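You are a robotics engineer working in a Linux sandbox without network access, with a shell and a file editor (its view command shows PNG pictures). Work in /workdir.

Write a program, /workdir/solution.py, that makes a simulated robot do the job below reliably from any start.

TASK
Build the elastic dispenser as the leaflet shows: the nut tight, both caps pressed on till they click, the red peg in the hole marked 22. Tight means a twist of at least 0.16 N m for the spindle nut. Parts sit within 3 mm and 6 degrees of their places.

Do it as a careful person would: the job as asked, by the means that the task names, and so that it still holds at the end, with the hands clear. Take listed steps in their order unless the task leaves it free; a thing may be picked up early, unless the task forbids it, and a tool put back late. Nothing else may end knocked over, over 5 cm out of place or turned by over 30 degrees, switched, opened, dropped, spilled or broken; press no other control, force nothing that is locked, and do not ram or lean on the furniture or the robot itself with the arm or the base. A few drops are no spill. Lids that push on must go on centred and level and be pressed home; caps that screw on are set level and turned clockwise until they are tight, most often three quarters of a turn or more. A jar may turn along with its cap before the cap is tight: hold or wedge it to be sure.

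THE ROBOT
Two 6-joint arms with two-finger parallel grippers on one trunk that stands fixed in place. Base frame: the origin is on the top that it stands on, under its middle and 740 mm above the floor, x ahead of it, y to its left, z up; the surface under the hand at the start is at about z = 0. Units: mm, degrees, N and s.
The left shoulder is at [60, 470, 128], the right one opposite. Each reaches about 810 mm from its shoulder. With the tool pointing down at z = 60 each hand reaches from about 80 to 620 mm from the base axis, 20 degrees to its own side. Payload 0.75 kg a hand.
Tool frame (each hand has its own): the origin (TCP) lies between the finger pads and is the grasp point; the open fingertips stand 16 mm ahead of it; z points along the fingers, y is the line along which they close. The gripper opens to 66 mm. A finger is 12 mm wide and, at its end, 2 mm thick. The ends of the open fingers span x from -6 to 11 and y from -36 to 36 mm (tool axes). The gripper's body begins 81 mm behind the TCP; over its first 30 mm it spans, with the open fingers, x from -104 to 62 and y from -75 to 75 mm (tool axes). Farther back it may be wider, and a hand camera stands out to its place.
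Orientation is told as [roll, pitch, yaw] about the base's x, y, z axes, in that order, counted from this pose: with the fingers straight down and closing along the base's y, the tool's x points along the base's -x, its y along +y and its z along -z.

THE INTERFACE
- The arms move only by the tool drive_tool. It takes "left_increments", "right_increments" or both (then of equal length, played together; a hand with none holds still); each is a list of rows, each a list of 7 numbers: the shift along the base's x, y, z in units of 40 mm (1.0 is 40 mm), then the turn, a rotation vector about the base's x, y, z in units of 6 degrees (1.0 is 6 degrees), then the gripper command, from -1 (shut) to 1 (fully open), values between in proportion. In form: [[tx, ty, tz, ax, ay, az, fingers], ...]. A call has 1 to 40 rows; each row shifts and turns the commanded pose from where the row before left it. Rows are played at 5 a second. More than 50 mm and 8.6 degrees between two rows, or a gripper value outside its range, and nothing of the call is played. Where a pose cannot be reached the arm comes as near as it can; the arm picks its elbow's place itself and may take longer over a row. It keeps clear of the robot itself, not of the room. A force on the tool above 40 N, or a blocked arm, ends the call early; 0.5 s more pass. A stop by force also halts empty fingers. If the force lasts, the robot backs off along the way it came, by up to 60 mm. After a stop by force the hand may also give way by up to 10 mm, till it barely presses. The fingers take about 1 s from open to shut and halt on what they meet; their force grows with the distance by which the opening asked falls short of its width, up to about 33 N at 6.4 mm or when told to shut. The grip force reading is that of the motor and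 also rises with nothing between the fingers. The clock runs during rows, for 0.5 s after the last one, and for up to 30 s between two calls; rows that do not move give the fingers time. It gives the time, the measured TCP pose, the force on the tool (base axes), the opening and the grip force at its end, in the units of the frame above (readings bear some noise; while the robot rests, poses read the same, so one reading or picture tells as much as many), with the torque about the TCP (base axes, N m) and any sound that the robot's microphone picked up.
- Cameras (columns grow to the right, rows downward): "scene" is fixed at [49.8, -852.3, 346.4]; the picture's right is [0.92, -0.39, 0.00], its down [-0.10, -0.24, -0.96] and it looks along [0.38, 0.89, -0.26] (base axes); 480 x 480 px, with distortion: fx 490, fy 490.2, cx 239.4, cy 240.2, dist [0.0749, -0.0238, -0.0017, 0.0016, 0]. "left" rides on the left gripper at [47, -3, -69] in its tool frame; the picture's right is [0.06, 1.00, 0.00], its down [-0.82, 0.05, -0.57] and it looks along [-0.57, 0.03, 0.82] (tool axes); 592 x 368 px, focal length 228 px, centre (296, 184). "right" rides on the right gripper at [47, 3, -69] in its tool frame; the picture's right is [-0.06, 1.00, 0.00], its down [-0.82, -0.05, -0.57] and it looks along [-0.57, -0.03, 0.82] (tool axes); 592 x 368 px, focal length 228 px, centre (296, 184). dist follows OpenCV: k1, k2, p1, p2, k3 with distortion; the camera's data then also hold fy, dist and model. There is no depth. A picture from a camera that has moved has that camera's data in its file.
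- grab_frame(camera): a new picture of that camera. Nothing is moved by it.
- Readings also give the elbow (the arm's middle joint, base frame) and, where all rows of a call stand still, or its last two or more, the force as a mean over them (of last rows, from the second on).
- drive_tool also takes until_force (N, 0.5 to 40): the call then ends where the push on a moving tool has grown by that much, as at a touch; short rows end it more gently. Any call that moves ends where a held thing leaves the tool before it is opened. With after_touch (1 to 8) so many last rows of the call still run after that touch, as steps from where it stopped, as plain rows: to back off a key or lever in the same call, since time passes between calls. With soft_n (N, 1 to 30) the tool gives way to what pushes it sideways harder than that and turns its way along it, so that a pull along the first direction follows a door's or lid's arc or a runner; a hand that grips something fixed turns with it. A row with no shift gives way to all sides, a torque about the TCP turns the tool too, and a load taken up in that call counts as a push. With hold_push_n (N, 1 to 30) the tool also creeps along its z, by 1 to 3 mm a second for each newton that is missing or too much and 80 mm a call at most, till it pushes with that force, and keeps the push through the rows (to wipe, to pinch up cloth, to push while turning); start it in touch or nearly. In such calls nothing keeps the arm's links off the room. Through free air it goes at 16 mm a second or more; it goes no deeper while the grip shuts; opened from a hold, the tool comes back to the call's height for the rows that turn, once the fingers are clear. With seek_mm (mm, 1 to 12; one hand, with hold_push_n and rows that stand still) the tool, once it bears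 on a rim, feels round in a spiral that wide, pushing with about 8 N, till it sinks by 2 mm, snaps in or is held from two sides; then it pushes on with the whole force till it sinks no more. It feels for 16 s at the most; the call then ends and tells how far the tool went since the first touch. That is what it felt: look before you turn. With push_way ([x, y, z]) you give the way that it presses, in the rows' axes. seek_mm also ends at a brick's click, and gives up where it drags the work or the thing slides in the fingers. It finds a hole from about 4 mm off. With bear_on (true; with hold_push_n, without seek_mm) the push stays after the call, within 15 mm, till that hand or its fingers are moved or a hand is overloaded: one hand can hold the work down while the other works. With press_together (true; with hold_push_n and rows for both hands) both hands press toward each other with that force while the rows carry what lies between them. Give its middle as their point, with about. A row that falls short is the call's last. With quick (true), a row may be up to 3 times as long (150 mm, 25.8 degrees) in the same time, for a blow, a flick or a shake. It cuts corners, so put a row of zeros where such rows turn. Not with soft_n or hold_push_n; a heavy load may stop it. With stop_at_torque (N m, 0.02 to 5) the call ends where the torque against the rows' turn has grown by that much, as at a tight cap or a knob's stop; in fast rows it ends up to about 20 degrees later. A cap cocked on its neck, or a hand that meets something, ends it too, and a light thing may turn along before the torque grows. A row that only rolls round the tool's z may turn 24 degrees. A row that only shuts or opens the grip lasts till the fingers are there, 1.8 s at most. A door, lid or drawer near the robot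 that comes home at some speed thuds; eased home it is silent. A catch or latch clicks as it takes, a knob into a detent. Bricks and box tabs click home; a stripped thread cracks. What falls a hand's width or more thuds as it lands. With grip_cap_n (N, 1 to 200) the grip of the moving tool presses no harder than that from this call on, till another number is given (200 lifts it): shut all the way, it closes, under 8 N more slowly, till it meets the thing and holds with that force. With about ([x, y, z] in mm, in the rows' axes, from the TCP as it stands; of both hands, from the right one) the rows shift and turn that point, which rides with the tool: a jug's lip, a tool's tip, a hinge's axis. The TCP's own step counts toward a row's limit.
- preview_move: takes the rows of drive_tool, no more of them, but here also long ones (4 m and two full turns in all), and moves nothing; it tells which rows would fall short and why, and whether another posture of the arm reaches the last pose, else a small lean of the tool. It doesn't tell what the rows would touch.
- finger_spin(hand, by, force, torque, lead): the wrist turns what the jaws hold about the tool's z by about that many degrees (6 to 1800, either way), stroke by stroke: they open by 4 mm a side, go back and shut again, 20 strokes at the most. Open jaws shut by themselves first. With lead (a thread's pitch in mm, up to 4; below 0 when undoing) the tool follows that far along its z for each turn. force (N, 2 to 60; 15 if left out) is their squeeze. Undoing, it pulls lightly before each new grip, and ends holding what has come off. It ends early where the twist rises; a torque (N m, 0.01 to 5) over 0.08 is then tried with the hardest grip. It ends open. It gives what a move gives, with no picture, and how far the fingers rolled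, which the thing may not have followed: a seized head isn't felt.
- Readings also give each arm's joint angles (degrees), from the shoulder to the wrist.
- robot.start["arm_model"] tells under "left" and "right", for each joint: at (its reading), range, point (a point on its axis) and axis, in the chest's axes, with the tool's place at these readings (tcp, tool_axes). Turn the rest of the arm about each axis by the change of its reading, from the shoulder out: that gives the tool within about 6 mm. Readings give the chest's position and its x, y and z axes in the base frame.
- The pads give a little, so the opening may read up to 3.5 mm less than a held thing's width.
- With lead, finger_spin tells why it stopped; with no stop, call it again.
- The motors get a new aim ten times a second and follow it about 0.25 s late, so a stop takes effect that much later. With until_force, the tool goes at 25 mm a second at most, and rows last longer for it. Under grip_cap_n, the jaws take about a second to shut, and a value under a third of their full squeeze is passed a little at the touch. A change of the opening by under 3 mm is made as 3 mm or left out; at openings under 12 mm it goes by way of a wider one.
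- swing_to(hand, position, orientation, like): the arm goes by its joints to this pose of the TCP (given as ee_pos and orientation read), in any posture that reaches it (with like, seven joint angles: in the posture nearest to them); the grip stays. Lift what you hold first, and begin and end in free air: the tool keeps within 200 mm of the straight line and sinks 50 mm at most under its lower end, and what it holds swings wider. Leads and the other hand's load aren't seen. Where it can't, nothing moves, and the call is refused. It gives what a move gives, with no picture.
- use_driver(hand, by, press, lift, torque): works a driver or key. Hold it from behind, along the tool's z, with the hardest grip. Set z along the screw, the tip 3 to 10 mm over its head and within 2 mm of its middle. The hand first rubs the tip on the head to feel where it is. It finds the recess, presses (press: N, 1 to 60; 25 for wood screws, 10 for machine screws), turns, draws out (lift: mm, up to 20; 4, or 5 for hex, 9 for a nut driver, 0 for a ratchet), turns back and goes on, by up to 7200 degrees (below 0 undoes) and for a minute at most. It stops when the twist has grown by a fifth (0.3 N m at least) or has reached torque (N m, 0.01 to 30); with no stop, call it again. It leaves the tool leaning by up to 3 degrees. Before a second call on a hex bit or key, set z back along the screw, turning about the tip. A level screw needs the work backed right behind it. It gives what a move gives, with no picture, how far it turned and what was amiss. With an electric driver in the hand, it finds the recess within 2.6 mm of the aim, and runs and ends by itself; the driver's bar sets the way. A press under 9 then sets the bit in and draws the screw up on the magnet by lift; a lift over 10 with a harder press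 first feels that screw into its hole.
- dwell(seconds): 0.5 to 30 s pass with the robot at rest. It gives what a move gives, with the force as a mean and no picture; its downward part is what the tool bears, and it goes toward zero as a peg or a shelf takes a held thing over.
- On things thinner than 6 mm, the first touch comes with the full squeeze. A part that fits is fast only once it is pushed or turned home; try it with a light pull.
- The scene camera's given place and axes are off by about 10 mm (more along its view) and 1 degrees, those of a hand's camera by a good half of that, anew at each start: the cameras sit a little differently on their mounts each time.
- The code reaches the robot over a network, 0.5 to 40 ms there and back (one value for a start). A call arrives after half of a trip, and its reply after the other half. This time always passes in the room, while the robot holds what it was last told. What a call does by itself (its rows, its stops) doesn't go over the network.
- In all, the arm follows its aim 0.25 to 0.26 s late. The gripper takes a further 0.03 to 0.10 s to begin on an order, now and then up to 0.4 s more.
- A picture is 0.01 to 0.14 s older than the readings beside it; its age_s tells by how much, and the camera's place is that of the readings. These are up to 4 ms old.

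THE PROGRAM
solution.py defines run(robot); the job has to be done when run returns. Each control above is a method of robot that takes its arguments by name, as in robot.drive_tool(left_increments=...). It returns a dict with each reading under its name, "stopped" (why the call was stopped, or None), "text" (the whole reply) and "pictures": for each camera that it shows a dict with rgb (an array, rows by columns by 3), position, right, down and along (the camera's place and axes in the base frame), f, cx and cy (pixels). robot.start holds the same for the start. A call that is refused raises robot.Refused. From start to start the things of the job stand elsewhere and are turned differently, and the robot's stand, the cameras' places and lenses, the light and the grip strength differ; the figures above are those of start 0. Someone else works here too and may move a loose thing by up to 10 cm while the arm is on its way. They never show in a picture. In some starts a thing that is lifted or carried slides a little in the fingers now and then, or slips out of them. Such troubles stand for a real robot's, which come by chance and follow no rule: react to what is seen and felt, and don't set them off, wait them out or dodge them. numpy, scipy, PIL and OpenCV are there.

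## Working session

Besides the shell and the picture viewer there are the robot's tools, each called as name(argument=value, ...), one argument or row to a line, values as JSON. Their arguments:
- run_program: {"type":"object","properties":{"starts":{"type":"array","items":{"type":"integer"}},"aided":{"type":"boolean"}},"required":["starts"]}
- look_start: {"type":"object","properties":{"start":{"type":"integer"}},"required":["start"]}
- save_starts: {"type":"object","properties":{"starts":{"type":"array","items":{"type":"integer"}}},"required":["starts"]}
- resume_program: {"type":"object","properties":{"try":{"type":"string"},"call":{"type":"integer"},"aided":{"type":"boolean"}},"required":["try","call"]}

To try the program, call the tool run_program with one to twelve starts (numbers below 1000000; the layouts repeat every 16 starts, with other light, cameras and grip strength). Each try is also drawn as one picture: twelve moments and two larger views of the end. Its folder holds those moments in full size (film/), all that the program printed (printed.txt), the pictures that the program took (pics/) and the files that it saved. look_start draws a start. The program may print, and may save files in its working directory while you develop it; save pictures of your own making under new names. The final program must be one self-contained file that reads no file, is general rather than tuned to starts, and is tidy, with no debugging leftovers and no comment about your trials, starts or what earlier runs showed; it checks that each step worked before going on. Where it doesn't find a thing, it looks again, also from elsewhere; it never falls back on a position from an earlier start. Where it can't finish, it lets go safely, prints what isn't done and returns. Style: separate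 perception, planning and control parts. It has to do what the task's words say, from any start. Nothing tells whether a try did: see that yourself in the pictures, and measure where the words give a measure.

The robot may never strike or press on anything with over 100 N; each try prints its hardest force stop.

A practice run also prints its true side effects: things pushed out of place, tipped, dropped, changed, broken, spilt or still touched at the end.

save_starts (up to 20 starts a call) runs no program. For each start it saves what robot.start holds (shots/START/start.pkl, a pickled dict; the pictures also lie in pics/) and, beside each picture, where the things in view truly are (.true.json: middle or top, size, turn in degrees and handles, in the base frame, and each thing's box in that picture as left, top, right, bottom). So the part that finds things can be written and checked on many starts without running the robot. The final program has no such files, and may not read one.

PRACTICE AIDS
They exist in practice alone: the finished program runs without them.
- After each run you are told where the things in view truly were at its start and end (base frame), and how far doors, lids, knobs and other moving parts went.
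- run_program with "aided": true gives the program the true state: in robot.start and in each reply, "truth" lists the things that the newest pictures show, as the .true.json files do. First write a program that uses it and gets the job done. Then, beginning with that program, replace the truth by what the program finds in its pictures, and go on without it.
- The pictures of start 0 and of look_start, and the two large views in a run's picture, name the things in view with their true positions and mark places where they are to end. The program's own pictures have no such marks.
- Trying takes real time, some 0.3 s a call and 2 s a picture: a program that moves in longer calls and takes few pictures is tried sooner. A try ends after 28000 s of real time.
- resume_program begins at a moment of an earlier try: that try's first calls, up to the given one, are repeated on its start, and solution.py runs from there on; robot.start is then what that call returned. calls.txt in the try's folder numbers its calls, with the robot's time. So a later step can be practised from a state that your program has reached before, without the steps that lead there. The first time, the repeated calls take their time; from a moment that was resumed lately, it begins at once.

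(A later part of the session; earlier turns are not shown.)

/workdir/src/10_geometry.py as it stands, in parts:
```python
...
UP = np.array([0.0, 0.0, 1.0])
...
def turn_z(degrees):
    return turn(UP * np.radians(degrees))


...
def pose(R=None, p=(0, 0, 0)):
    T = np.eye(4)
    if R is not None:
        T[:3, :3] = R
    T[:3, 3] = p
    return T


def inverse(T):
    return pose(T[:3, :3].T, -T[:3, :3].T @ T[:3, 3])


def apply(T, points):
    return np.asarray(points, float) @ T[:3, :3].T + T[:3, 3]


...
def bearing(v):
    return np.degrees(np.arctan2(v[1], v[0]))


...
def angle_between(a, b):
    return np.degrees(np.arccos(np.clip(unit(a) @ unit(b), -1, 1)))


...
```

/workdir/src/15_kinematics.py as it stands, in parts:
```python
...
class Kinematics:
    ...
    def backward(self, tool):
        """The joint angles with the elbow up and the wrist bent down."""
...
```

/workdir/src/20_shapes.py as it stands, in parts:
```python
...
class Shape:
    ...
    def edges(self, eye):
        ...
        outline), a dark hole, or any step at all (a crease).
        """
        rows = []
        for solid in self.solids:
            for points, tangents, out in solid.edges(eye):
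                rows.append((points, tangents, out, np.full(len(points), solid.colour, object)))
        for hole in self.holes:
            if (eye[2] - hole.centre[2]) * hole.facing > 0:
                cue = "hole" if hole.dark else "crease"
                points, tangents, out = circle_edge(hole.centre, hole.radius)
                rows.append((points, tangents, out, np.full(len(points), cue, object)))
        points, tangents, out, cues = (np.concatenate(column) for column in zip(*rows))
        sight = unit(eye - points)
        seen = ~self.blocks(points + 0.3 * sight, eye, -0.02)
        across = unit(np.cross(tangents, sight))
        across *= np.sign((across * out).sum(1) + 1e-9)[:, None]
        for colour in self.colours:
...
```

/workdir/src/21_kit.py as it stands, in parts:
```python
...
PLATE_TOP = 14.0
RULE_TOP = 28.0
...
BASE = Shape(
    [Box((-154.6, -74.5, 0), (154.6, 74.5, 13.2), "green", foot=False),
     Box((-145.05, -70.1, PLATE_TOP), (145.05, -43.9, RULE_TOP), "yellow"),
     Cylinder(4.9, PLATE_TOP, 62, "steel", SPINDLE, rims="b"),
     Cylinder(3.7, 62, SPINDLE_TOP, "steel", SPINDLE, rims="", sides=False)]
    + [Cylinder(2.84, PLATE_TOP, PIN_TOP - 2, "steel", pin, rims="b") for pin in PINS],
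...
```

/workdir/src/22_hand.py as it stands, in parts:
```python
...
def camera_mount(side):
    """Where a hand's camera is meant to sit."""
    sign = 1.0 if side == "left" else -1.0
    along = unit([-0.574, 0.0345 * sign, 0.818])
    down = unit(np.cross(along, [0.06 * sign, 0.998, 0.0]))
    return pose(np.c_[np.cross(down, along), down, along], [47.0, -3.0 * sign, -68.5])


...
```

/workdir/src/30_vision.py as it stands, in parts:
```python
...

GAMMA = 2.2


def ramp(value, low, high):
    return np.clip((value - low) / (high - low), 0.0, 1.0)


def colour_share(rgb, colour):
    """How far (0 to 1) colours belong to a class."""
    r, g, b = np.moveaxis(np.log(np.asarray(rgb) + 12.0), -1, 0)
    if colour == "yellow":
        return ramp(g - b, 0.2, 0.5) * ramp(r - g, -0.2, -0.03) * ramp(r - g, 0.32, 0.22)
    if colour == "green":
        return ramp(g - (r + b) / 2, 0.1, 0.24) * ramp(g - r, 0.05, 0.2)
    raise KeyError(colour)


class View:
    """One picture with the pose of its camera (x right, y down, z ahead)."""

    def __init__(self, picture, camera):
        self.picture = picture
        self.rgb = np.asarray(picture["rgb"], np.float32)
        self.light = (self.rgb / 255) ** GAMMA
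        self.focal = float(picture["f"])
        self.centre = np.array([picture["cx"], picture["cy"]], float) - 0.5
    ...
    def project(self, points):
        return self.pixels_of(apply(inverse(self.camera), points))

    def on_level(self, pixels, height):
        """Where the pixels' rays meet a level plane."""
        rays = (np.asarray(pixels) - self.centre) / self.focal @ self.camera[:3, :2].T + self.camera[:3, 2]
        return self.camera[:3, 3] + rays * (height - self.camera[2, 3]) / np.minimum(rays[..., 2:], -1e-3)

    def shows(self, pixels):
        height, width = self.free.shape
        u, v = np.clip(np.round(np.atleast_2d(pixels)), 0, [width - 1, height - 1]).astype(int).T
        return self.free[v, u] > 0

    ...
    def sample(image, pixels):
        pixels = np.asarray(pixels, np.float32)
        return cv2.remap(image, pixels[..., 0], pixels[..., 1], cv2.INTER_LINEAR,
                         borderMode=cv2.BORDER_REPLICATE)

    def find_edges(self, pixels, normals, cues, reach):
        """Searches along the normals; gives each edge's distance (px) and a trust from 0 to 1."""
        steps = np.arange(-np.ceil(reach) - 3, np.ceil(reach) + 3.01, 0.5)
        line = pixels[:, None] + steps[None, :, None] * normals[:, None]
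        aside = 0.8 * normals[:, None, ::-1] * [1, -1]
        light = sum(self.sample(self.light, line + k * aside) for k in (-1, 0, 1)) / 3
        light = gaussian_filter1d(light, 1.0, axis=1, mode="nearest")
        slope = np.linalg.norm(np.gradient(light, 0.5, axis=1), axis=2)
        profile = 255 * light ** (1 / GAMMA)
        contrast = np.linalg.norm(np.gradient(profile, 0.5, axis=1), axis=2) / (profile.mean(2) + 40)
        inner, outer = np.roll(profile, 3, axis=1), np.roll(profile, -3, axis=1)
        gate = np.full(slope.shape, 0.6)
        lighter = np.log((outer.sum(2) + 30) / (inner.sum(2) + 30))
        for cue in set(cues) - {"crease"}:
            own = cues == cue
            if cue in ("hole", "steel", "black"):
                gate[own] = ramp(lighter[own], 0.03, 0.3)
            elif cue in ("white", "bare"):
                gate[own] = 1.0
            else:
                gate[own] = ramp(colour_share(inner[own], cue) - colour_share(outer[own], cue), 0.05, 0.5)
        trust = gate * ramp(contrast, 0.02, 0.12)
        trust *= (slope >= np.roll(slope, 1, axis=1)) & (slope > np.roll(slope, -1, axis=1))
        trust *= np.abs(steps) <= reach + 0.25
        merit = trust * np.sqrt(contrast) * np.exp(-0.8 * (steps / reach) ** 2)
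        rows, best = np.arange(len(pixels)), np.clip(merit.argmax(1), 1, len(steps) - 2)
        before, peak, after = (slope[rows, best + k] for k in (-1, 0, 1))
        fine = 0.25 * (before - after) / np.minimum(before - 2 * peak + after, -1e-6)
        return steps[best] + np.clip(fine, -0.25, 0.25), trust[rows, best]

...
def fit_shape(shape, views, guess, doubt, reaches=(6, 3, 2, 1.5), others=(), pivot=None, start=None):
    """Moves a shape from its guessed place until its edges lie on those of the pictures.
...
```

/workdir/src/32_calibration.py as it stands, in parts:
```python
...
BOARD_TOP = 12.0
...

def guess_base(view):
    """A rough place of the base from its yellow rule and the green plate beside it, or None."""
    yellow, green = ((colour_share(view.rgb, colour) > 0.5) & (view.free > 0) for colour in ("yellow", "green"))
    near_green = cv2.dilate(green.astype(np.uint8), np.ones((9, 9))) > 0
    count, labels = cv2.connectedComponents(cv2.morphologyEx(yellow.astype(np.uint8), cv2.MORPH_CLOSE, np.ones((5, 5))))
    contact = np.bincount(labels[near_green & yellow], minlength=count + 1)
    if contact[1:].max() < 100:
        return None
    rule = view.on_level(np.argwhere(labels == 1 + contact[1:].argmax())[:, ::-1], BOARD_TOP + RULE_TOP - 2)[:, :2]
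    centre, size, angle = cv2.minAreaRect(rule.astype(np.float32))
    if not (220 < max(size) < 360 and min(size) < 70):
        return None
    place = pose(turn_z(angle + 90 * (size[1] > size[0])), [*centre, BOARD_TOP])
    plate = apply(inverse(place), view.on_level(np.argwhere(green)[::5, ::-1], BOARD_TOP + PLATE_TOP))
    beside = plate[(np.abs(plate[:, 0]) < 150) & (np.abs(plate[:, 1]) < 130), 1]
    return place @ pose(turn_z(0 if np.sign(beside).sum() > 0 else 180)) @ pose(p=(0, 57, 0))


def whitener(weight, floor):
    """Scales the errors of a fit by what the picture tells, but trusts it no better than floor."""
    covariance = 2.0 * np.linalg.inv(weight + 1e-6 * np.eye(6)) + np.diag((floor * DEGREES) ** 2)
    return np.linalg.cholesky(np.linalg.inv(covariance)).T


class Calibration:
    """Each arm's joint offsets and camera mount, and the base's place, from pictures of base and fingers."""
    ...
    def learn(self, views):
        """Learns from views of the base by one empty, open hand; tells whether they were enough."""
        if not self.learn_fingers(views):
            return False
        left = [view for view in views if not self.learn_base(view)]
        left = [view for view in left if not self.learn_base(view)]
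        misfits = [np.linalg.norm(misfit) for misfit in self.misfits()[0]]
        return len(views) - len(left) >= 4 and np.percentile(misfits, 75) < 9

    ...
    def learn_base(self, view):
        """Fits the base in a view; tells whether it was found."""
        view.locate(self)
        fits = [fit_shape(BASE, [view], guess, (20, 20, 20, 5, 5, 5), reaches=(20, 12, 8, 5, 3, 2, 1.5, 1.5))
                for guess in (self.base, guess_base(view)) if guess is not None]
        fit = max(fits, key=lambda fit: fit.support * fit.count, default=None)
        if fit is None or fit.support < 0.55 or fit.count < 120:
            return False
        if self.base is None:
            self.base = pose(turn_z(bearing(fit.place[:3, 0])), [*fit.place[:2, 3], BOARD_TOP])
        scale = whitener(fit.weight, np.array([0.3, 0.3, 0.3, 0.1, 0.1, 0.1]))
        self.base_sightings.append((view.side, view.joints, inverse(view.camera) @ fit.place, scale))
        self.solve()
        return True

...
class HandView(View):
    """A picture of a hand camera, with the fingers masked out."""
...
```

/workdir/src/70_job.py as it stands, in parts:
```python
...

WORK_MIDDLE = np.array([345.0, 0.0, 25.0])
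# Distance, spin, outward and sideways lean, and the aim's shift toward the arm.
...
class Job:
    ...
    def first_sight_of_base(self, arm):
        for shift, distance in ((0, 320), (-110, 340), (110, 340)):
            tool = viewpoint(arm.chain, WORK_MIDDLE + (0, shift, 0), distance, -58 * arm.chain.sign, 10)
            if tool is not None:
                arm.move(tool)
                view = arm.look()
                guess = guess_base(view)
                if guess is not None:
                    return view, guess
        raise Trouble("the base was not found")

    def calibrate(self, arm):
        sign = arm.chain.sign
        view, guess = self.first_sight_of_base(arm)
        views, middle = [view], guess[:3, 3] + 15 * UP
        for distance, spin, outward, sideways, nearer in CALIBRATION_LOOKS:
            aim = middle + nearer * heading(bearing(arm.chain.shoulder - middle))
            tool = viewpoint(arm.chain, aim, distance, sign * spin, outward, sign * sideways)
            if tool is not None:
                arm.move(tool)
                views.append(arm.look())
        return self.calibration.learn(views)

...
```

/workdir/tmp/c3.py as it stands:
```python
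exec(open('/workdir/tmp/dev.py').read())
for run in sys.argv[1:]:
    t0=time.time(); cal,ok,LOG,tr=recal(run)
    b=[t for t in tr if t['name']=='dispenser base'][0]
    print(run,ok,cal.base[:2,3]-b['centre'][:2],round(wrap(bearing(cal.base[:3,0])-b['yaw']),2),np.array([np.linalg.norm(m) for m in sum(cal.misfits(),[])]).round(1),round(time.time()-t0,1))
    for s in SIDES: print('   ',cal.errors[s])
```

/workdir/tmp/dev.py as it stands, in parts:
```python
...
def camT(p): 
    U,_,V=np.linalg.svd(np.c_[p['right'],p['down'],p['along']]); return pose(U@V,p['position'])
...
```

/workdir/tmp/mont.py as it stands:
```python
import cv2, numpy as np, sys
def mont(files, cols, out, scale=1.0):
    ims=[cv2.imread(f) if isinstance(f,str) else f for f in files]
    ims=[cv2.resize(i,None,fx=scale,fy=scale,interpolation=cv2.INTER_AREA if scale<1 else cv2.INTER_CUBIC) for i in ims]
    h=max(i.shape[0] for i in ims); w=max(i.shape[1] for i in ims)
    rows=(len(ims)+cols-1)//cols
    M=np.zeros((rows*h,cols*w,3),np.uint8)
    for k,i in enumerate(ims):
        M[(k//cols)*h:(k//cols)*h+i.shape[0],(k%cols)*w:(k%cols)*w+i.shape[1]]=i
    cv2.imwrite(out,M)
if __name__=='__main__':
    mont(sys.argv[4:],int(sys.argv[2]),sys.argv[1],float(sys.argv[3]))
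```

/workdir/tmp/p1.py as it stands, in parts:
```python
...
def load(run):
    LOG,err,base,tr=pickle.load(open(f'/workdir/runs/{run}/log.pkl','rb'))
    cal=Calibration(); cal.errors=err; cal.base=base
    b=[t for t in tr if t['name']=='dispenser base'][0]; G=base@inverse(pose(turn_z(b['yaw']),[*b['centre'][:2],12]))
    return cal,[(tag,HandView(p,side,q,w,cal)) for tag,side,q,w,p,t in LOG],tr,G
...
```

run_program(
  starts=[17,34,19,36,21,38,23,44],
  aided=true,
)

```text
start 17: the program ran to its end; ended at 235 s after 105 calls; force stops 0; side effects: none; picture: runs/014_start17/film.png
truly, at the start (base frame, mm): dispenser base middle [360.0, 30.0, 49.0], turned -90.0 degrees; brake washer middle [500.0, 165.0, 23.0], turned -90.0 degrees; reel turntable middle [279.0, 351.0, 33.0], turned 108.0 degrees; elastic roll middle [472.0, 273.0, 29.0], turned -7.0 degrees; reel cover middle [460.0, -206.0, 22.0], turned 8.0 degrees; guide roller middle [493.0, -65.0, 24.0], turned -23.0 degrees; guide roller middle [517.0, -115.0, 24.0], turned -6.0 degrees; guide roller middle [500.0, -21.0, 24.0], turned -90.0 degrees; bridge plate middle [263.0, -225.0, 27.0], turned -90.0 degrees; length peg middle [462.0, 65.0, 30.0], turned 77.0 degrees; spindle nut middle [355.0, -170.0, 20.0], turned -90.0 degrees; pin cap middle [374.0, -302.0, 21.0], turned 61.0 degrees; pin cap middle [371.0, -365.0, 9.0], turned 57.0 degrees; dispenser kit board middle [485.0, 30.0, 14.0], turned -90.0 degrees; teal scrunchie middle [235.0, -408.0, 14.0], its own corners [[222.0, -383.0, 15.0], [211.0, -425.0, 13.0], [255.0, -428.0, 13.0], [248.0, -382.0, 14.0]], 71% lying open; red scrunchie middle [360.0, 464.0, 14.0], its own corners [[337.0, 480.0, 14.0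], [340.0, 444.0, 13.0], [384.0, 446.0, 13.0], [383.0, 480.0, 14.0]], 71% lying open
truly, at the end (base frame, mm): dispenser base middle [360.0, 30.0, 49.0], turned -90.0 degrees; brake washer middle [500.0, 165.0, 23.0], turned -90.0 degrees; reel turntable middle [279.0, 351.0, 33.0], turned 108.0 degrees; elastic roll middle [472.0, 273.0, 29.0], turned -7.0 degrees; reel cover middle [460.0, -206.0, 22.0], turned 8.0 degrees; guide roller middle [493.0, -65.0, 24.0], turned -23.0 degrees; guide roller middle [517.0, -115.0, 24.0], turned -6.0 degrees; guide roller middle [500.0, -21.0, 24.0], turned -90.0 degrees; bridge plate middle [263.0, -225.0, 27.0], turned -90.0 degrees; length peg middle [462.0, 65.0, 30.0], turned 77.0 degrees; spindle nut middle [355.0, -170.0, 20.0], turned -90.0 degrees; pin cap middle [374.0, -302.0, 21.0], turned 61.0 degrees; pin cap middle [371.0, -365.0, 9.0], turned 57.0 degrees; teal scrunchie middle [235.0, -408.0, 14.0], its own corners [[222.0, -383.0, 15.0], [211.0, -425.0, 13.0], [255.0, -428.0, 13.0], [248.0, -382.0, 14.0]], 71% lying open; brown hair claw middle [235.0, -492.0, 19.0], turned -82.0 degrees; small dish middle [235.0, -450.0, 5.0], turned -90.0 degrees
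[np.True_, np.True_] 49 [3 2 4 2 2 3 3 2 2 2 1 2 0 1]

start 34: the program ran to its end; ended at 231 s after 103 calls; force stops 0; side effects: none; picture: runs/014_start34/film.png
truly, at the start (base frame, mm): dispenser base middle [352.0, -3.0, 49.0], turned -88.0 degrees; brake washer middle [500.0, 115.0, 23.0], turned -90.0 degrees; reel turntable middle [286.0, 284.0, 33.0], turned -73.0 degrees; elastic roll middle [484.0, 290.0, 29.0], turned 161.0 degrees; reel cover middle [457.0, -320.0, 22.0], turned -74.0 degrees; guide roller middle [508.0, 24.0, 24.0], turned 83.0 degrees; guide roller middle [510.0, -27.0, 24.0], turned 31.0 degrees; guide roller middle [461.0, -95.0, 24.0], turned -70.0 degrees; bridge plate middle [263.0, -275.0, 27.0], turned -90.0 degrees; length peg middle [463.0, -213.0, 30.0], turned 12.0 degrees; spindle nut middle [330.0, -279.0, 20.0], turned 76.0 degrees; pin cap middle [364.0, -347.0, 21.0], turned 119.0 degrees; pin cap middle [328.0, -403.0, 9.0], turned 119.0 degrees; dispenser kit board middle [485.0, -20.0, 14.0], turned -90.0 degrees; dispenser leaflet middle [669.0, -20.0, 145.0], turned -90.0 degrees; teal scrunchie middle [235.0, -458.0, 14.0], its own corners [[222.0, -433.0, 15.0], [211.0, -475.0, 13.0], [255.0, -478.0, 13.0], [248.0, -432.0, 14.0]], 71% lying open
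truly, at the end (base frame, mm): dispenser base middle [352.0, -3.0, 49.0], turned -88.0 degrees; brake washer middle [500.0, 115.0, 23.0], turned -90.0 degrees; reel turntable middle [286.0, 284.0, 33.0], turned -73.0 degrees; elastic roll middle [484.0, 290.0, 29.0], turned 161.0 degrees; reel cover middle [457.0, -320.0, 22.0], turned -74.0 degrees; guide roller middle [508.0, 24.0, 24.0], turned 83.0 degrees; guide roller middle [510.0, -27.0, 24.0], turned 31.0 degrees; guide roller middle [461.0, -95.0, 24.0], turned -70.0 degrees; bridge plate middle [263.0, -275.0, 27.0], turned -90.0 degrees; length peg middle [463.0, -213.0, 30.0], turned 12.0 degrees; spindle nut middle [330.0, -279.0, 20.0], turned 76.0 degrees; pin cap middle [364.0, -347.0, 21.0], turned 119.0 degrees; pin cap middle [328.0, -403.0, 9.0], turned 119.0 degrees; teal scrunchie middle [235.0, -458.0, 14.0], its own corners [[222.0, -433.0, 15.0], [211.0, -475.0, 13.0], [255.0, -478.0, 13.0], [248.0, -432.0, 14.0]], 71% lying open; small dish middle [235.0, -500.0, 5.0], turned -90.0 degrees; brown hair claw middle [235.0, -542.0, 19.0], turned -82.0 degrees
[np.True_, np.True_] 48 [2 1 1 2 1 1 2 1 1 1 1 1 1 1]

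start 19: the program ran to its end; ended at 232 s after 103 calls; force stops 0; side effects: none; picture: runs/014_start19/film.png
truly, at the start (base frame, mm): dispenser base middle [360.0, 80.0, 49.0], turned -90.0 degrees; brake washer middle [500.0, 215.0, 23.0], turned -90.0 degrees; reel turntable middle [180.0, 309.0, 30.0], turned -109.0 degrees; elastic roll middle [414.0, 422.0, 29.0], turned 4.0 degrees; reel cover middle [476.0, -252.0, 22.0], turned -25.0 degrees; guide roller middle [468.0, 268.0, 24.0], turned 159.0 degrees; guide roller middle [409.0, 296.0, 24.0], turned 36.0 degrees; guide roller middle [532.0, 49.0, 24.0], turned 163.0 degrees; bridge plate middle [263.0, -175.0, 27.0], turned -90.0 degrees; length peg middle [457.0, 169.0, 30.0], turned 113.0 degrees; spindle nut middle [323.0, -302.0, 8.0], turned -170.0 degrees; pin cap middle [348.0, -131.0, 21.0], turned 21.0 degrees; pin cap middle [383.0, -227.0, 21.0], turned -113.0 degrees; dispenser kit board middle [485.0, 80.0, 14.0], turned -90.0 degrees; dispenser leaflet middle [669.0, 80.0, 145.0], turned -90.0 degrees; teal scrunchie middle [235.0, -358.0, 14.0], its own corners [[222.0, -333.0, 15.0], [211.0, -375.0, 13.0], [255.0, -378.0, 13.0], [248.0, -332.0, 14.0]], 71% lying open
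truly, at the end (base frame, mm): dispenser base middle [360.0, 80.0, 49.0], turned -90.0 degrees; brake washer middle [500.0, 215.0, 23.0], turned -90.0 degrees; reel turntable middle [180.0, 309.0, 30.0], turned -109.0 degrees; elastic roll middle [414.0, 422.0, 29.0], turned 4.0 degrees; reel cover middle [476.0, -252.0, 22.0], turned -25.0 degrees; guide roller middle [468.0, 268.0, 24.0], turned 159.0 degrees; guide roller middle [409.0, 296.0, 24.0], turned 36.0 degrees; guide roller middle [532.0, 49.0, 24.0], turned 163.0 degrees; bridge plate middle [263.0, -175.0, 27.0], turned -90.0 degrees; length peg middle [457.0, 169.0, 30.0], turned 113.0 degrees; spindle nut middle [323.0, -302.0, 8.0], turned -170.0 degrees; pin cap middle [348.0, -131.0, 21.0], turned 21.0 degrees; pin cap middle [383.0, -227.0, 21.0], turned -113.0 degrees; brown hair claw middle [235.0, -442.0, 19.0], turned -82.0 degrees; teal scrunchie middle [235.0, -358.0, 14.0], its own corners [[222.0, -333.0, 15.0], [211.0, -375.0, 13.0], [255.0, -378.0, 13.0], [248.0, -332.0, 14.0]], 71% lying open; small dish middle [235.0, -400.0, 5.0], turned -90.0 degrees
[np.True_, np.True_] 48 [1 1 1 2 1 1 1 1 1 2 1 1 1 1]

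start 36: the program crashed; ended at 8 s after 7 calls; force stops 0; side effects: none; picture: runs/014_start36/film.png
truly, at the start (base frame, mm): dispenser base middle [336.0, 47.0, 49.0], turned -73.0 degrees; brake washer middle [500.0, 165.0, 23.0], turned -90.0 degrees; reel turntable middle [259.0, 317.0, 33.0], turned -118.0 degrees; elastic roll middle [492.0, 343.0, 29.0], turned 41.0 degrees; reel cover middle [503.0, -275.0, 22.0], turned 143.0 degrees; guide roller middle [432.0, -151.0, 24.0], turned 39.0 degrees; guide roller middle [500.0, 37.0, 24.0], turned -90.0 degrees; guide roller middle [504.0, -132.0, 24.0], turned -173.0 degrees; bridge plate middle [263.0, -225.0, 27.0], turned -90.0 degrees; length peg middle [483.0, 109.0, 30.0], turned -52.0 degrees; spindle nut middle [371.0, -329.0, 20.0], turned 57.0 degrees; pin cap middle [312.0, -360.0, 9.0], turned 146.0 degrees; pin cap middle [362.0, -230.0, 21.0], turned -166.0 degrees; dispenser kit board middle [485.0, 30.0, 14.0], turned -90.0 degrees; dispenser leaflet middle [669.0, 30.0, 145.0], turned -90.0 degrees; red scrunchie middle [360.0, 464.0, 14.0], its own corners [[337.0, 480.0, 14.0], [340.0, 444.0, 13.0], [384.0, 446.0, 13.0], [383.0, 480.0, 14.0]], 71% lying open
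truly, at the end (base frame, mm): dispenser base middle [336.0, 47.0, 49.0], turned -73.0 degrees; brake washer middle [500.0, 165.0, 23.0], turned -90.0 degrees; reel turntable middle [259.0, 317.0, 33.0], turned -118.0 degrees; elastic roll middle [492.0, 343.0, 29.0], turned 41.0 degrees; reel cover middle [503.0, -275.0, 22.0], turned 143.0 degrees; guide roller middle [432.0, -151.0, 24.0], turned 39.0 degrees; guide roller middle [500.0, 37.0, 24.0], turned -90.0 degrees; guide roller middle [504.0, -132.0, 24.0], turned -173.0 degrees; bridge plate middle [263.0, -225.0, 27.0], turned -90.0 degrees; length peg middle [483.0, 109.0, 30.0], turned -52.0 degrees; spindle nut middle [371.0, -329.0, 20.0], turned 57.0 degrees; pin cap middle [312.0, -360.0, 9.0], turned 146.0 degrees; pin cap middle [362.0, -230.0, 21.0], turned -166.0 degrees; red scrunchie middle [360.0, 464.0, 14.0], its own corners [[337.0, 480.0, 14.0], [340.0, 444.0, 13.0], [384.0, 446.0, 13.0], [383.0, 480.0, 14.0]], 71% lying open; pink hair claw middle [360.0, 546.0, 19.0], turned -90.0 degrees; dispenser kit board middle [485.0, 30.0, 14.0], turned -90.0 degrees
Traceback (most recent call last):
  File "solution.py", line 842, in run
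    TAG[0]='cal'; ok.append(job.calibrate(A[s])); TAG[0]='survey'; job.survey(A[s]); job.park(A[s])
                            ~~~~~~~~~~~~~^^^^^^
  File "solution.py", line 796, in calibrate
    view, guess = self.first_sight_of_base(arm)
                  ~~~~~~~~~~~~~~~~~~~~~~~~^^^^^
  File "solution.py", line 792, in first_sight_of_base
    raise Trouble("the base was not found")
<run_path>.Trouble: the base was not found

start 21: the program crashed; ended at 7 s after 3 calls; force stops 0; side effects: none; picture: runs/014_start21/film.png
truly, at the start (base frame, mm): dispenser base middle [347.0, -75.0, 49.0], turned -90.0 degrees; brake washer middle [485.0, 61.0, 23.0], turned -90.0 degrees; reel turntable middle [255.0, 162.0, 33.0], turned -99.0 degrees; elastic roll middle [413.0, 208.0, 29.0], turned 101.0 degrees; reel cover middle [496.0, -398.0, 22.0], turned -114.0 degrees; guide roller middle [498.0, -35.0, 24.0], turned -100.0 degrees; guide roller middle [445.0, -257.0, 24.0], turned -110.0 degrees; guide roller middle [521.0, -159.0, 24.0], turned -122.0 degrees; bridge plate middle [252.0, -331.0, 27.0], turned -90.0 degrees; length peg middle [452.0, -99.0, 30.0], turned 152.0 degrees; spindle nut middle [358.0, -450.0, 10.0], turned -25.0 degrees; pin cap middle [314.0, -331.0, 21.0], turned 146.0 degrees; pin cap middle [301.0, -422.0, 21.0], turned 163.0 degrees; dispenser kit board middle [472.0, -74.0, 14.0], turned -90.0 degrees; teal scrunchie middle [235.0, -508.0, 14.0], its own corners [[222.0, -483.0, 15.0], [211.0, -525.0, 13.0], [255.0, -528.0, 13.0], [248.0, -482.0, 14.0]], 71% lying open; dispenser leaflet middle [655.0, -72.0, 145.0], turned -90.0 degrees
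truly, at the end (base frame, mm): dispenser base middle [347.0, -75.0, 49.0], turned -90.0 degrees; brake washer middle [485.0, 61.0, 23.0], turned -90.0 degrees; reel turntable middle [255.0, 162.0, 33.0], turned -99.0 degrees; elastic roll middle [413.0, 208.0, 29.0], turned 101.0 degrees; reel cover middle [496.0, -398.0, 22.0], turned -114.0 degrees; guide roller middle [498.0, -35.0, 24.0], turned -100.0 degrees; guide roller middle [445.0, -257.0, 24.0], turned -110.0 degrees; guide roller middle [521.0, -159.0, 24.0], turned -122.0 degrees; bridge plate middle [252.0, -331.0, 27.0], turned -90.0 degrees; length peg middle [452.0, -99.0, 30.0], turned 152.0 degrees; spindle nut middle [358.0, -450.0, 10.0], turned -25.0 degrees; red scrunchie middle [360.0, 364.0, 14.0], its own corners [[337.0, 380.0, 14.0], [340.0, 344.0, 13.0], [384.0, 346.0, 13.0], [383.0, 380.0, 14.0]], 71% lying open; pink hair claw middle [360.0, 446.0, 19.0], turned -90.0 degrees; dispenser kit board middle [472.0, -74.0, 14.0], turned -90.0 degrees; order tray middle [405.0, 405.0, 6.0], turned -90.0 degrees; ribbon reel middle [450.0, 364.0, 15.0], turned -90.0 degrees
Traceback (most recent call last):
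  File "solution.py", line 842, in run
    TAG[0]='cal'; ok.append(job.calibrate(A[s])); TAG[0]='survey'; job.survey(A[s]); job.park(A[s])
                                                                   ~~~~~~~~~~^^^^^^
  File "solution.py", line 810, in survey
    aim = np.array([x, self.calibration.base[1, 3] - sign * aside, 20.0])
                       ~~~~~~~~~~~~~~~~~~~~~^^^^^^
TypeError: 'NoneType' object is not subscriptable

start 38: the program ran to its end; ended at 233 s after 103 calls; force stops 0; side effects: none; picture: runs/014_start38/film.png
truly, at the start (base frame, mm): dispenser base middle [355.0, 30.0, 49.0], turned -91.0 degrees; brake washer middle [498.0, 162.0, 23.0], turned -91.0 degrees; reel turntable middle [285.0, 287.0, 33.0], turned -91.0 degrees; elastic roll middle [487.0, 366.0, 29.0], turned -170.0 degrees; reel cover middle [421.0, -341.0, 20.0], turned 80.0 degrees; guide roller middle [511.0, 48.0, 24.0], turned -127.0 degrees; guide roller middle [525.0, -119.0, 24.0], turned 17.0 degrees; guide roller middle [490.0, -48.0, 24.0], turned 45.0 degrees; bridge plate middle [252.0, -223.0, 27.0], turned -91.0 degrees; length peg middle [459.0, -103.0, 30.0], turned 153.0 degrees; spindle nut middle [358.0, -168.0, 20.0], turned 56.0 degrees; pin cap middle [312.0, -239.0, 21.0], turned -79.0 degrees; pin cap middle [307.0, -201.0, 21.0], turned 164.0 degrees; dispenser kit board middle [480.0, 28.0, 14.0], turned -91.0 degrees; dispenser leaflet middle [664.0, 23.0, 145.0], turned -91.0 degrees; teal scrunchie middle [235.0, -408.0, 14.0], its own corners [[222.0, -383.0, 15.0], [211.0, -425.0, 13.0], [255.0, -428.0, 13.0], [248.0, -382.0, 14.0]], 71% lying open
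truly, at the end (base frame, mm): dispenser base middle [355.0, 30.0, 49.0], turned -91.0 degrees; brake washer middle [498.0, 162.0, 23.0], turned -91.0 degrees; reel turntable middle [285.0, 287.0, 33.0], turned -91.0 degrees; elastic roll middle [487.0, 366.0, 29.0], turned -170.0 degrees; reel cover middle [421.0, -341.0, 20.0], turned 80.0 degrees; guide roller middle [511.0, 48.0, 24.0], turned -127.0 degrees; guide roller middle [525.0, -119.0, 24.0], turned 17.0 degrees; guide roller middle [490.0, -48.0, 24.0], turned 45.0 degrees; bridge plate middle [252.0, -223.0, 27.0], turned -91.0 degrees; length peg middle [459.0, -103.0, 30.0], turned 153.0 degrees; spindle nut middle [358.0, -168.0, 20.0], turned 56.0 degrees; pin cap middle [312.0, -239.0, 21.0], turned -79.0 degrees; pin cap middle [307.0, -201.0, 21.0], turned 164.0 degrees; teal scrunchie middle [235.0, -408.0, 14.0], its own corners [[222.0, -383.0, 15.0], [211.0, -425.0, 13.0], [255.0, -428.0, 13.0], [248.0, -382.0, 14.0]], 71% lying open; brown hair claw middle [235.0, -492.0, 19.0], turned -82.0 degrees; small dish middle [235.0, -450.0, 5.0], turned -90.0 degrees
[np.True_, np.True_] 48 [3 2 3 2 2 2 2 1 2 2 1 1 1 1]

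start 23: the program ran to its end; ended at 228 s after 103 calls; force stops 0; side effects: none; picture: runs/014_start23/film.png
truly, at the start (base frame, mm): dispenser base middle [329.0, 16.0, 49.0], turned 91.0 degrees; brake washer middle [480.0, 161.0, 23.0], turned -88.0 degrees; reel turntable middle [233.0, 268.0, 33.0], turned 111.0 degrees; elastic roll middle [382.0, 358.0, 29.0], turned 20.0 degrees; reel cover middle [446.0, -299.0, 22.0], turned -151.0 degrees; guide roller middle [402.0, 213.0, 24.0], turned 45.0 degrees; guide roller middle [485.0, 243.0, 24.0], turned -84.0 degrees; guide roller middle [526.0, -23.0, 24.0], turned 20.0 degrees; bridge plate middle [260.0, -239.0, 27.0], turned -88.0 degrees; length peg middle [533.0, -179.0, 30.0], turned -162.0 degrees; spindle nut middle [350.0, -180.0, 20.0], turned -88.0 degrees; pin cap middle [348.0, -336.0, 21.0], turned -95.0 degrees; pin cap middle [310.0, -315.0, 21.0], turned -131.0 degrees; dispenser kit board middle [471.0, 25.0, 14.0], turned -88.0 degrees; dispenser leaflet middle [654.0, 33.0, 145.0], turned -88.0 degrees; red scrunchie middle [360.0, 464.0, 14.0], its own corners [[337.0, 480.0, 14.0], [340.0, 444.0, 13.0], [384.0, 446.0, 13.0], [383.0, 480.0, 14.0]], 71% lying open
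truly, at the end (base frame, mm): dispenser base middle [329.0, 16.0, 49.0], turned 91.0 degrees; brake washer middle [480.0, 161.0, 23.0], turned -88.0 degrees; reel turntable middle [233.0, 268.0, 33.0], turned 111.0 degrees; elastic roll middle [382.0, 358.0, 29.0], turned 20.0 degrees; reel cover middle [446.0, -299.0, 22.0], turned -151.0 degrees; guide roller middle [402.0, 213.0, 24.0], turned 45.0 degrees; guide roller middle [485.0, 243.0, 24.0], turned -84.0 degrees; guide roller middle [526.0, -23.0, 24.0], turned 20.0 degrees; bridge plate middle [260.0, -239.0, 27.0], turned -88.0 degrees; length peg middle [533.0, -179.0, 30.0], turned -162.0 degrees; spindle nut middle [350.0, -180.0, 20.0], turned -88.0 degrees; pin cap middle [348.0, -336.0, 21.0], turned -95.0 degrees; pin cap middle [310.0, -315.0, 21.0], turned -131.0 degrees; teal scrunchie middle [235.0, -408.0, 14.0], its own corners [[222.0, -383.0, 15.0], [211.0, -425.0, 13.0], [255.0, -428.0, 13.0], [248.0, -382.0, 14.0]], 71% lying open; brown hair claw middle [235.0, -492.0, 19.0], turned -82.0 degrees; small dish middle [235.0, -450.0, 5.0], turned -90.0 degrees
[np.True_, np.True_] 48 [2 1 2 2 5 2 1 1 2 1 2 1 1 1]

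start 44: the program ran to its end; ended at 191 s after 93 calls; force stops 0; side effects: none; picture: runs/014_start44/film.png
truly, at the start (base frame, mm): dispenser base middle [360.0, 30.0, 49.0], turned -90.0 degrees; brake washer middle [500.0, 165.0, 23.0], turned -90.0 degrees; reel turntable middle [190.0, 269.0, 32.0], turned -71.0 degrees; elastic roll middle [458.0, 362.0, 29.0], turned 96.0 degrees; reel cover middle [481.0, -298.0, 22.0], turned -49.0 degrees; guide roller middle [461.0, 18.0, 24.0], turned 102.0 degrees; guide roller middle [476.0, -173.0, 24.0], turned 138.0 degrees; guide roller middle [526.0, -99.0, 24.0], turned 85.0 degrees; bridge plate middle [263.0, -225.0, 27.0], turned -90.0 degrees; length peg middle [483.0, 95.0, 30.0], turned -157.0 degrees; spindle nut middle [362.0, -210.0, 20.0], turned 84.0 degrees; pin cap middle [364.0, -351.0, 9.0], turned -7.0 degrees; pin cap middle [332.0, -324.0, 21.0], turned -84.0 degrees; dispenser kit board middle [485.0, 30.0, 14.0], turned -90.0 degrees; red scrunchie middle [360.0, 464.0, 14.0], its own corners [[337.0, 480.0, 14.0], [340.0, 444.0, 13.0], [384.0, 446.0, 13.0], [383.0, 480.0, 14.0]], 71% lying open; teal scrunchie middle [235.0, -408.0, 14.0], its own corners [[222.0, -383.0, 15.0], [211.0, -425.0, 13.0], [255.0, -428.0, 13.0], [248.0, -382.0, 14.0]], 71% lying open
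truly, at the end (base frame, mm): dispenser base middle [360.0, 30.0, 49.0], turned -90.0 degrees; brake washer middle [500.0, 165.0, 23.0], turned -90.0 degrees; reel turntable middle [190.0, 269.0, 32.0], turned -71.0 degrees; elastic roll middle [458.0, 362.0, 29.0], turned 96.0 degrees; reel cover middle [481.0, -298.0, 22.0], turned -49.0 degrees; guide roller middle [461.0, 18.0, 24.0], turned 102.0 degrees; guide roller middle [476.0, -173.0, 24.0], turned 138.0 degrees; guide roller middle [526.0, -99.0, 24.0], turned 85.0 degrees; bridge plate middle [263.0, -225.0, 27.0], turned -90.0 degrees; length peg middle [483.0, 95.0, 30.0], turned -157.0 degrees; spindle nut middle [362.0, -210.0, 20.0], turned 84.0 degrees; pin cap middle [364.0, -351.0, 9.0], turned -7.0 degrees; pin cap middle [332.0, -324.0, 21.0], turned -84.0 degrees; teal scrunchie middle [235.0, -408.0, 14.0], its own corners [[222.0, -383.0, 15.0], [211.0, -425.0, 13.0], [255.0, -428.0, 13.0], [248.0, -382.0, 14.0]], 71% lying open; brown hair claw middle [235.0, -492.0, 19.0], turned -82.0 degrees; small dish middle [235.0, -450.0, 5.0], turned -90.0 degrees
[np.True_, False] 43 [2 1 2 1 1 1 0 0 0]
```

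```bash
cd /workdir; export OMP_NUM_THREADS=1; ls runs/014_start36/pics runs/014_start21/pics | head -30 | tr '\n' ' '; cat > tmp/d1.py <<'E'
exec(open('/workdir/tmp/dev.py').read())
ims=[]
fs=[sorted(glob.glob('runs/014_start36/pics/*right.png'))[1],sorted(glob.glob('runs/014_start21/pics/*right.png'))[1],sorted(glob.glob('runs/014_start44/pics/*left.png'))[1]]
for f in fs:
    im=cv2.imread(f); rgb=im[:,:,::-1].astype(np.float32); m=np.dstack([0*rgb[...,0],colour_share(rgb,'green'),colour_share(rgb,'yellow')])
    ims+=[im[:250],(255*m).astype(np.uint8)[:250]]
mont(ims,2,'tmp/m.png')
E
python tmp/d1.py
```

```text
runs/014_start21/pics: 000_left.json 000_left.png 000_right.json 000_right.png 000_scene.json 000_scene.png 004_right.json 004_right.png  runs/014_start36/pics: 000_left.json 000_left.png 000_right.json 000_right.png 000_scene.json 000_scene.png 003_right.json 003_right.png 006_right.json 006_right.png 008_right.json 008_right.png 
```

View /workdir/tmp/m.png

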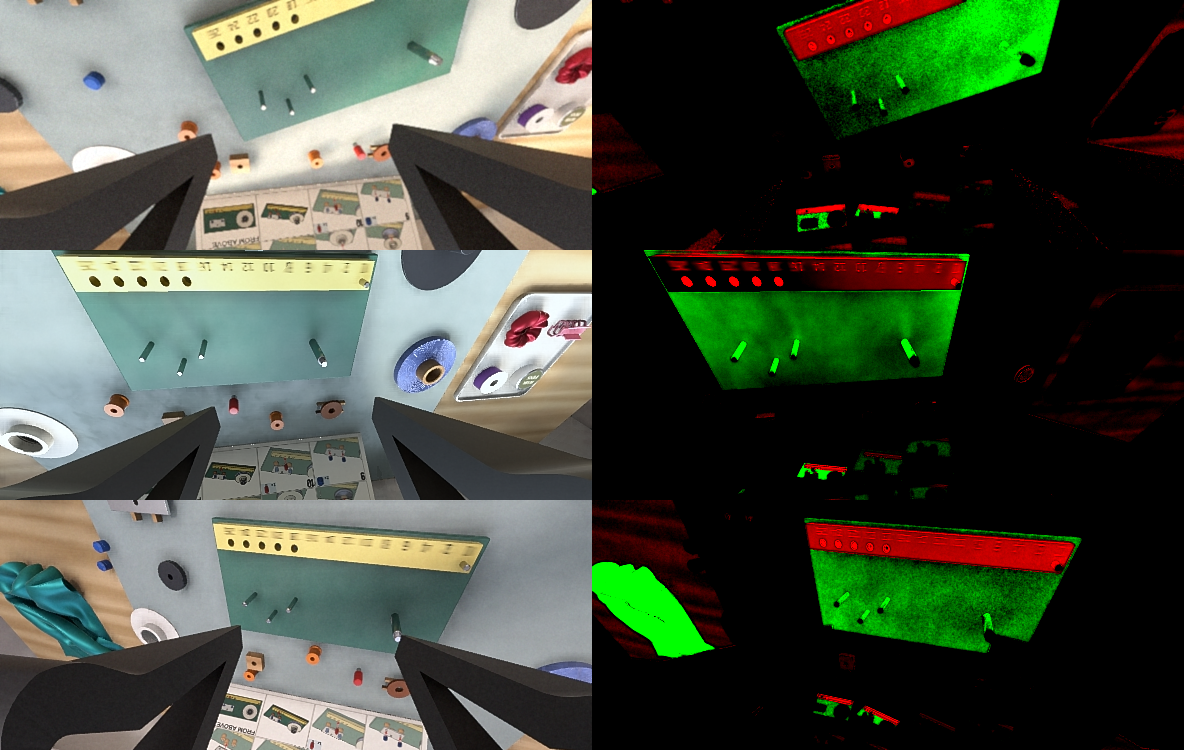

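```bash
cd /workdir; export OMP_NUM_THREADS=1; python - <<'E'
p='/workdir/src/30_vision.py'; s=open(p).read()
a=s.index('def colour_share'); b=s.index('class View')
s=s[:a]+'''def log_colour(rgb):
    return np.log(rgb + 12.0)


'''+s[b:]
s=s.replace('''GAMMA = 2.2
''','''GAMMA = 2.2
# What sets a colour off from its surroundings, as weights of the logarithms of red, green and blue.
TINTS = {"warm": (1, 0, -1), "blue": (-1, 0, 1), "green": (-1, 1, 0), "red": (1, -1, 0),
         "dark": (-1 / 3, -1 / 3, -1 / 3), "white": (1 / 3, 1 / 3, 1 / 3)}
''')
a=s.index('        inner, outer = np.roll'); b=s.index('        trust = gate')
s=s[:a]+'''        change = np.roll(log_colour(profile), 3, axis=1) - np.roll(log_colour(profile), -3, axis=1)
        gate = np.full(slope.shape, 0.6)
        for cue in set(cues) & set(TINTS):
            gate[cues == cue] = np.maximum(ramp(change[cues == cue] @ TINTS[cue], 0.03, 0.25), 0.3 * (reach < 3))
'''+s[b:]
s=s.replace('''    def shows(self''','''    def tint(self, colour):
        return log_colour(cv2.GaussianBlur(self.rgb, (0, 0), 0.8)) @ np.float32(TINTS[colour])

    def blobs(self, colour, smallest, largest, step=0.08):
        """Pixel lists of the patches that a tint sets off at any of many levels."""
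        tint = self.tint(colour)
        shown = tint[self.free > 0]
        for level in np.arange(np.percentile(shown, 25), shown.max(), step):
            _, labels, stats, _ = cv2.connectedComponentsWithStats(((tint > level) & (self.free > 0)).astype(np.uint8))
            for label in 1 + np.flatnonzero((stats[1:, 4] > smallest) & (stats[1:, 4] < largest)):
                left, top, width, height, _ = stats[label]
                yield np.argwhere(labels[top:top + height, left:left + width] == label)[:, ::-1] + (left, top)

    def shows(self''')
open(p,'w').write(s)
p='/workdir/src/20_shapes.py'; s=open(p).read()
s=s.replace('cue = "hole" if hole.dark else "crease"','cue = "dark" if hole.dark else "crease"')
open(p,'w').write(s)
p='/workdir/src/22_hand.py'; s=open(p).read()
s=s.replace('"black"','"dark"'); open(p,'w').write(s)
p='/workdir/src/21_kit.py'; s=open(p).read()
s=s.replace('"yellow"','"warm"').replace('"steel"','"dark"'); open(p,'w').write(s)
p='/workdir/src/32_calibration.py'; s=open(p).read()
a=s.index('def guess_base'); b=s.index('def whitener')
s=s[:a]+'''def base_guesses(view):
    """Rough places of the base, from patches like its yellow rule with the green plate beside them."""
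    green, guesses = view.tint("green"), []
    for pixels in view.blobs("warm", 600, 20000):
        centre, size, angle = cv2.minAreaRect(view.on_level(pixels, BOARD_TOP + RULE_TOP - 2)[:, :2].astype(np.float32))
        if not (130 < max(size) < 350 and 16 < min(size) < 55):
            continue
        turns = [pose(turn_z(angle + 90 * (size[1] > size[0]) + half), [*centre, BOARD_TOP]) for half in (0, 180)]
        beside = [(u, v, PLATE_TOP) for u in (-40, 0, 40) for v in (35, 50)]
        place = max(turns, key=lambda place: np.median(view.sample(green, view.project(apply(place, beside))[None])))
        missing = max(0.0, 145 - max(size) / 2)
        for along in ((0.0,) if missing < 20 else (-missing, missing)):
            guess = place @ pose(p=(along, 57, 0))
            if all(np.abs(guess - known)[:2, 3].max() > 12 or guess[:3, 0] @ known[:3, 0] < 0 for known in guesses):
                guesses.append(guess)
    return guesses


def find_base(view, expected=None):
    """The best fit of the base in one view, free in all six directions, or None."""
    guesses = [guess for guess in [expected] + base_guesses(view)[:8] if guess is not None]
    fits = [fit_shape(BASE, [view], guess, (20, 20, 20, 5, 5, 5), reaches=(20, 12, 8, 5, 3, 2, 1.5, 1.5))
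            for guess in guesses]
    fits = [fit for fit in fits if fit.support > 0.6 and fit.count > 150 and abs(fit.place[2, 3] - BOARD_TOP) < 60
            and angle_between(fit.place[:3, 2], UP) < 16]
    return max(fits, key=lambda fit: fit.support * fit.count, default=None)


'''+s[b:]
a=s.index('        fits = [fit_shape(BASE, [view], guess, (20, 20, 20, 5, 5, 5), reaches=(20, 12, 8, 5, 3, 2, 1.5, 1.5))\n                for guess in (self.base'); b=s.index('            return False\n        if self.base is None')
s=s[:a]+'''        fit = find_base(view, self.base)
        if fit is None:
'''+s[b:]
open(p,'w').write(s)
p='/workdir/src/70_job.py'; s=open(p).read()
s=s.replace("((0, 320), (-110, 340), (110, 340))","((0, 350), (-110, 350), (110, 350))").replace("WORK_MIDDLE = np.array([345.0, 0.0, 25.0])","WORK_MIDDLE = np.array([325.0, 0.0, 25.0])")
s=s.replace('''                guess = guess_base(view)
                if guess is not None:
                    return view, guess''','''                fit = find_base(view, self.calibration.base)
                if fit is not None:
                    return view, fit.place''')
s=s.replace("views, middle = [view], guess[:3, 3] + 15 * UP","views, middle = [view], np.r_[guess[:2, 3], BOARD_TOP + 15]")
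open(p,'w').write(s)
E
cat > tmp/d2.py <<'E'
exec(open('/workdir/tmp/dev.py').read())
def fromfile(f):
    j=json.load(open(f[:-4]+'.json')); p=dict(j,rgb=cv2.imread(f)[:,:,::-1]); side='left' if 'left' in f else 'right'
    if 'f' not in p: print(j)
    cal=Calibration(); T=camT(p)@inverse(camera_mount(side)); return HandView(p,side,Kinematics(side).backward(T),66,cal)
if __name__=='__main__':
  fs=sorted(glob.glob('runs/014_start36/pics/*right.png'))[1:]+[sorted(glob.glob('runs/014_start21/pics/*right.png'))[1],sorted(glob.glob('runs/014_start44/pics/*left.png'))[1]]
  for f in fs+sorted(glob.glob('shots/*/pics/000_right.png')):
    v=fromfile(f); t0=time.time(); n=len(base_guesses(v)); fit=find_base(v); print(f[5:17],n,fit and (round(fit.support,2),fit.count,fit.place[:3,3].round().tolist(),round(bearing(fit.place[:3,0]))),round(time.time()-t0,1))
E
python tmp/d2.py; python tmp/c3.py 014_start17 014_start23 014_start38 | grep start
```

```text
014_start36/ 6 (np.float64(0.96), 660, [311.0, 50.0, 14.0], -77) 0.9
014_start36/ 2 (np.float64(0.96), 612, [316.0, 56.0, 19.0], -77) 0.4
014_start36/ 7 (np.float64(0.97), 660, [304.0, 46.0, 9.0], -76) 1.0
014_start21/ 1 (np.float64(0.89), 800, [330.0, -67.0, 11.0], -94) 0.2
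014_start44/ 5 (np.float64(0.91), 795, [358.0, 43.0, 5.0], -90) 0.7
/0/pics/000_ 3 (np.float64(0.98), 827, [345.0, 3.0, 1.0], -94) 0.5
/1/pics/000_ 1 (np.float64(0.96), 870, [352.0, 29.0, 6.0], -90) 0.2
/10/pics/000 5 None 0.6
/11/pics/000 3 (np.float64(0.96), 719, [323.0, -19.0, 19.0], -89) 0.5
/12/pics/000 10 (np.float64(0.87), 638, [347.0, 38.0, 19.0], -90) 1.0
/13/pics/000 4 (np.float64(0.95), 695, [351.0, -11.0, 20.0], -87) 0.7
/14/pics/000 4 (np.float64(0.96), 722, [350.0, 29.0, 15.0], -89) 0.7
/15/pics/000 9 (np.float64(0.96), 792, [369.0, -42.0, 4.0], -92) 1.3
/2/pics/000_ 5 (np.float64(0.96), 670, [364.0, 8.0, 19.0], -89) 0.8
/3/pics/000_ 1 (np.float64(0.96), 729, [367.0, 61.0, 2.0], -89) 0.3
/4/pics/000_ 4 (np.float64(0.94), 625, [329.0, 50.0, 7.0], -76) 0.6
/5/pics/000_ 3 (np.float64(0.97), 627, [355.0, -61.0, 15.0], -94) 0.5
/6/pics/000_ 4 (np.float64(0.93), 883, [357.0, 17.0, 3.0], -90) 0.7
/7/pics/000_ 1 (np.float64(0.97), 776, [341.0, 1.0, -6.0], 96) 0.2
/8/pics/000_ 4 (np.float64(0.96), 907, [380.0, -38.0, -1.0], -87) 0.8
/9/pics/000_ 4 (np.float64(0.97), 756, [358.0, 50.0, -1.0], -85) 0.7
014_start17 [np.True_, np.True_] [ 0.3  -3.22] -0.33 [3.3 2.4 4.1 2.4 1.5 3.7 1.4 3.1 1.8 1.3 1.9 0.9 1.6 0.5 0.7] 20.2
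014_start23 [np.True_, np.True_] [9.76 0.59] 0.39 [2.5 1.5 1.8 2.5 5.2 2.  1.  0.8 2.3 1.3 1.7 1.1 0.9 1.1] 17.7
014_start38 [np.True_, np.True_] [2.29 2.38] -0.21 [3.2 1.9 3.1 2.4 1.7 2.4 1.6 0.8 1.7 2.2 0.9 1.3 0.8 0.6] 16.8
```

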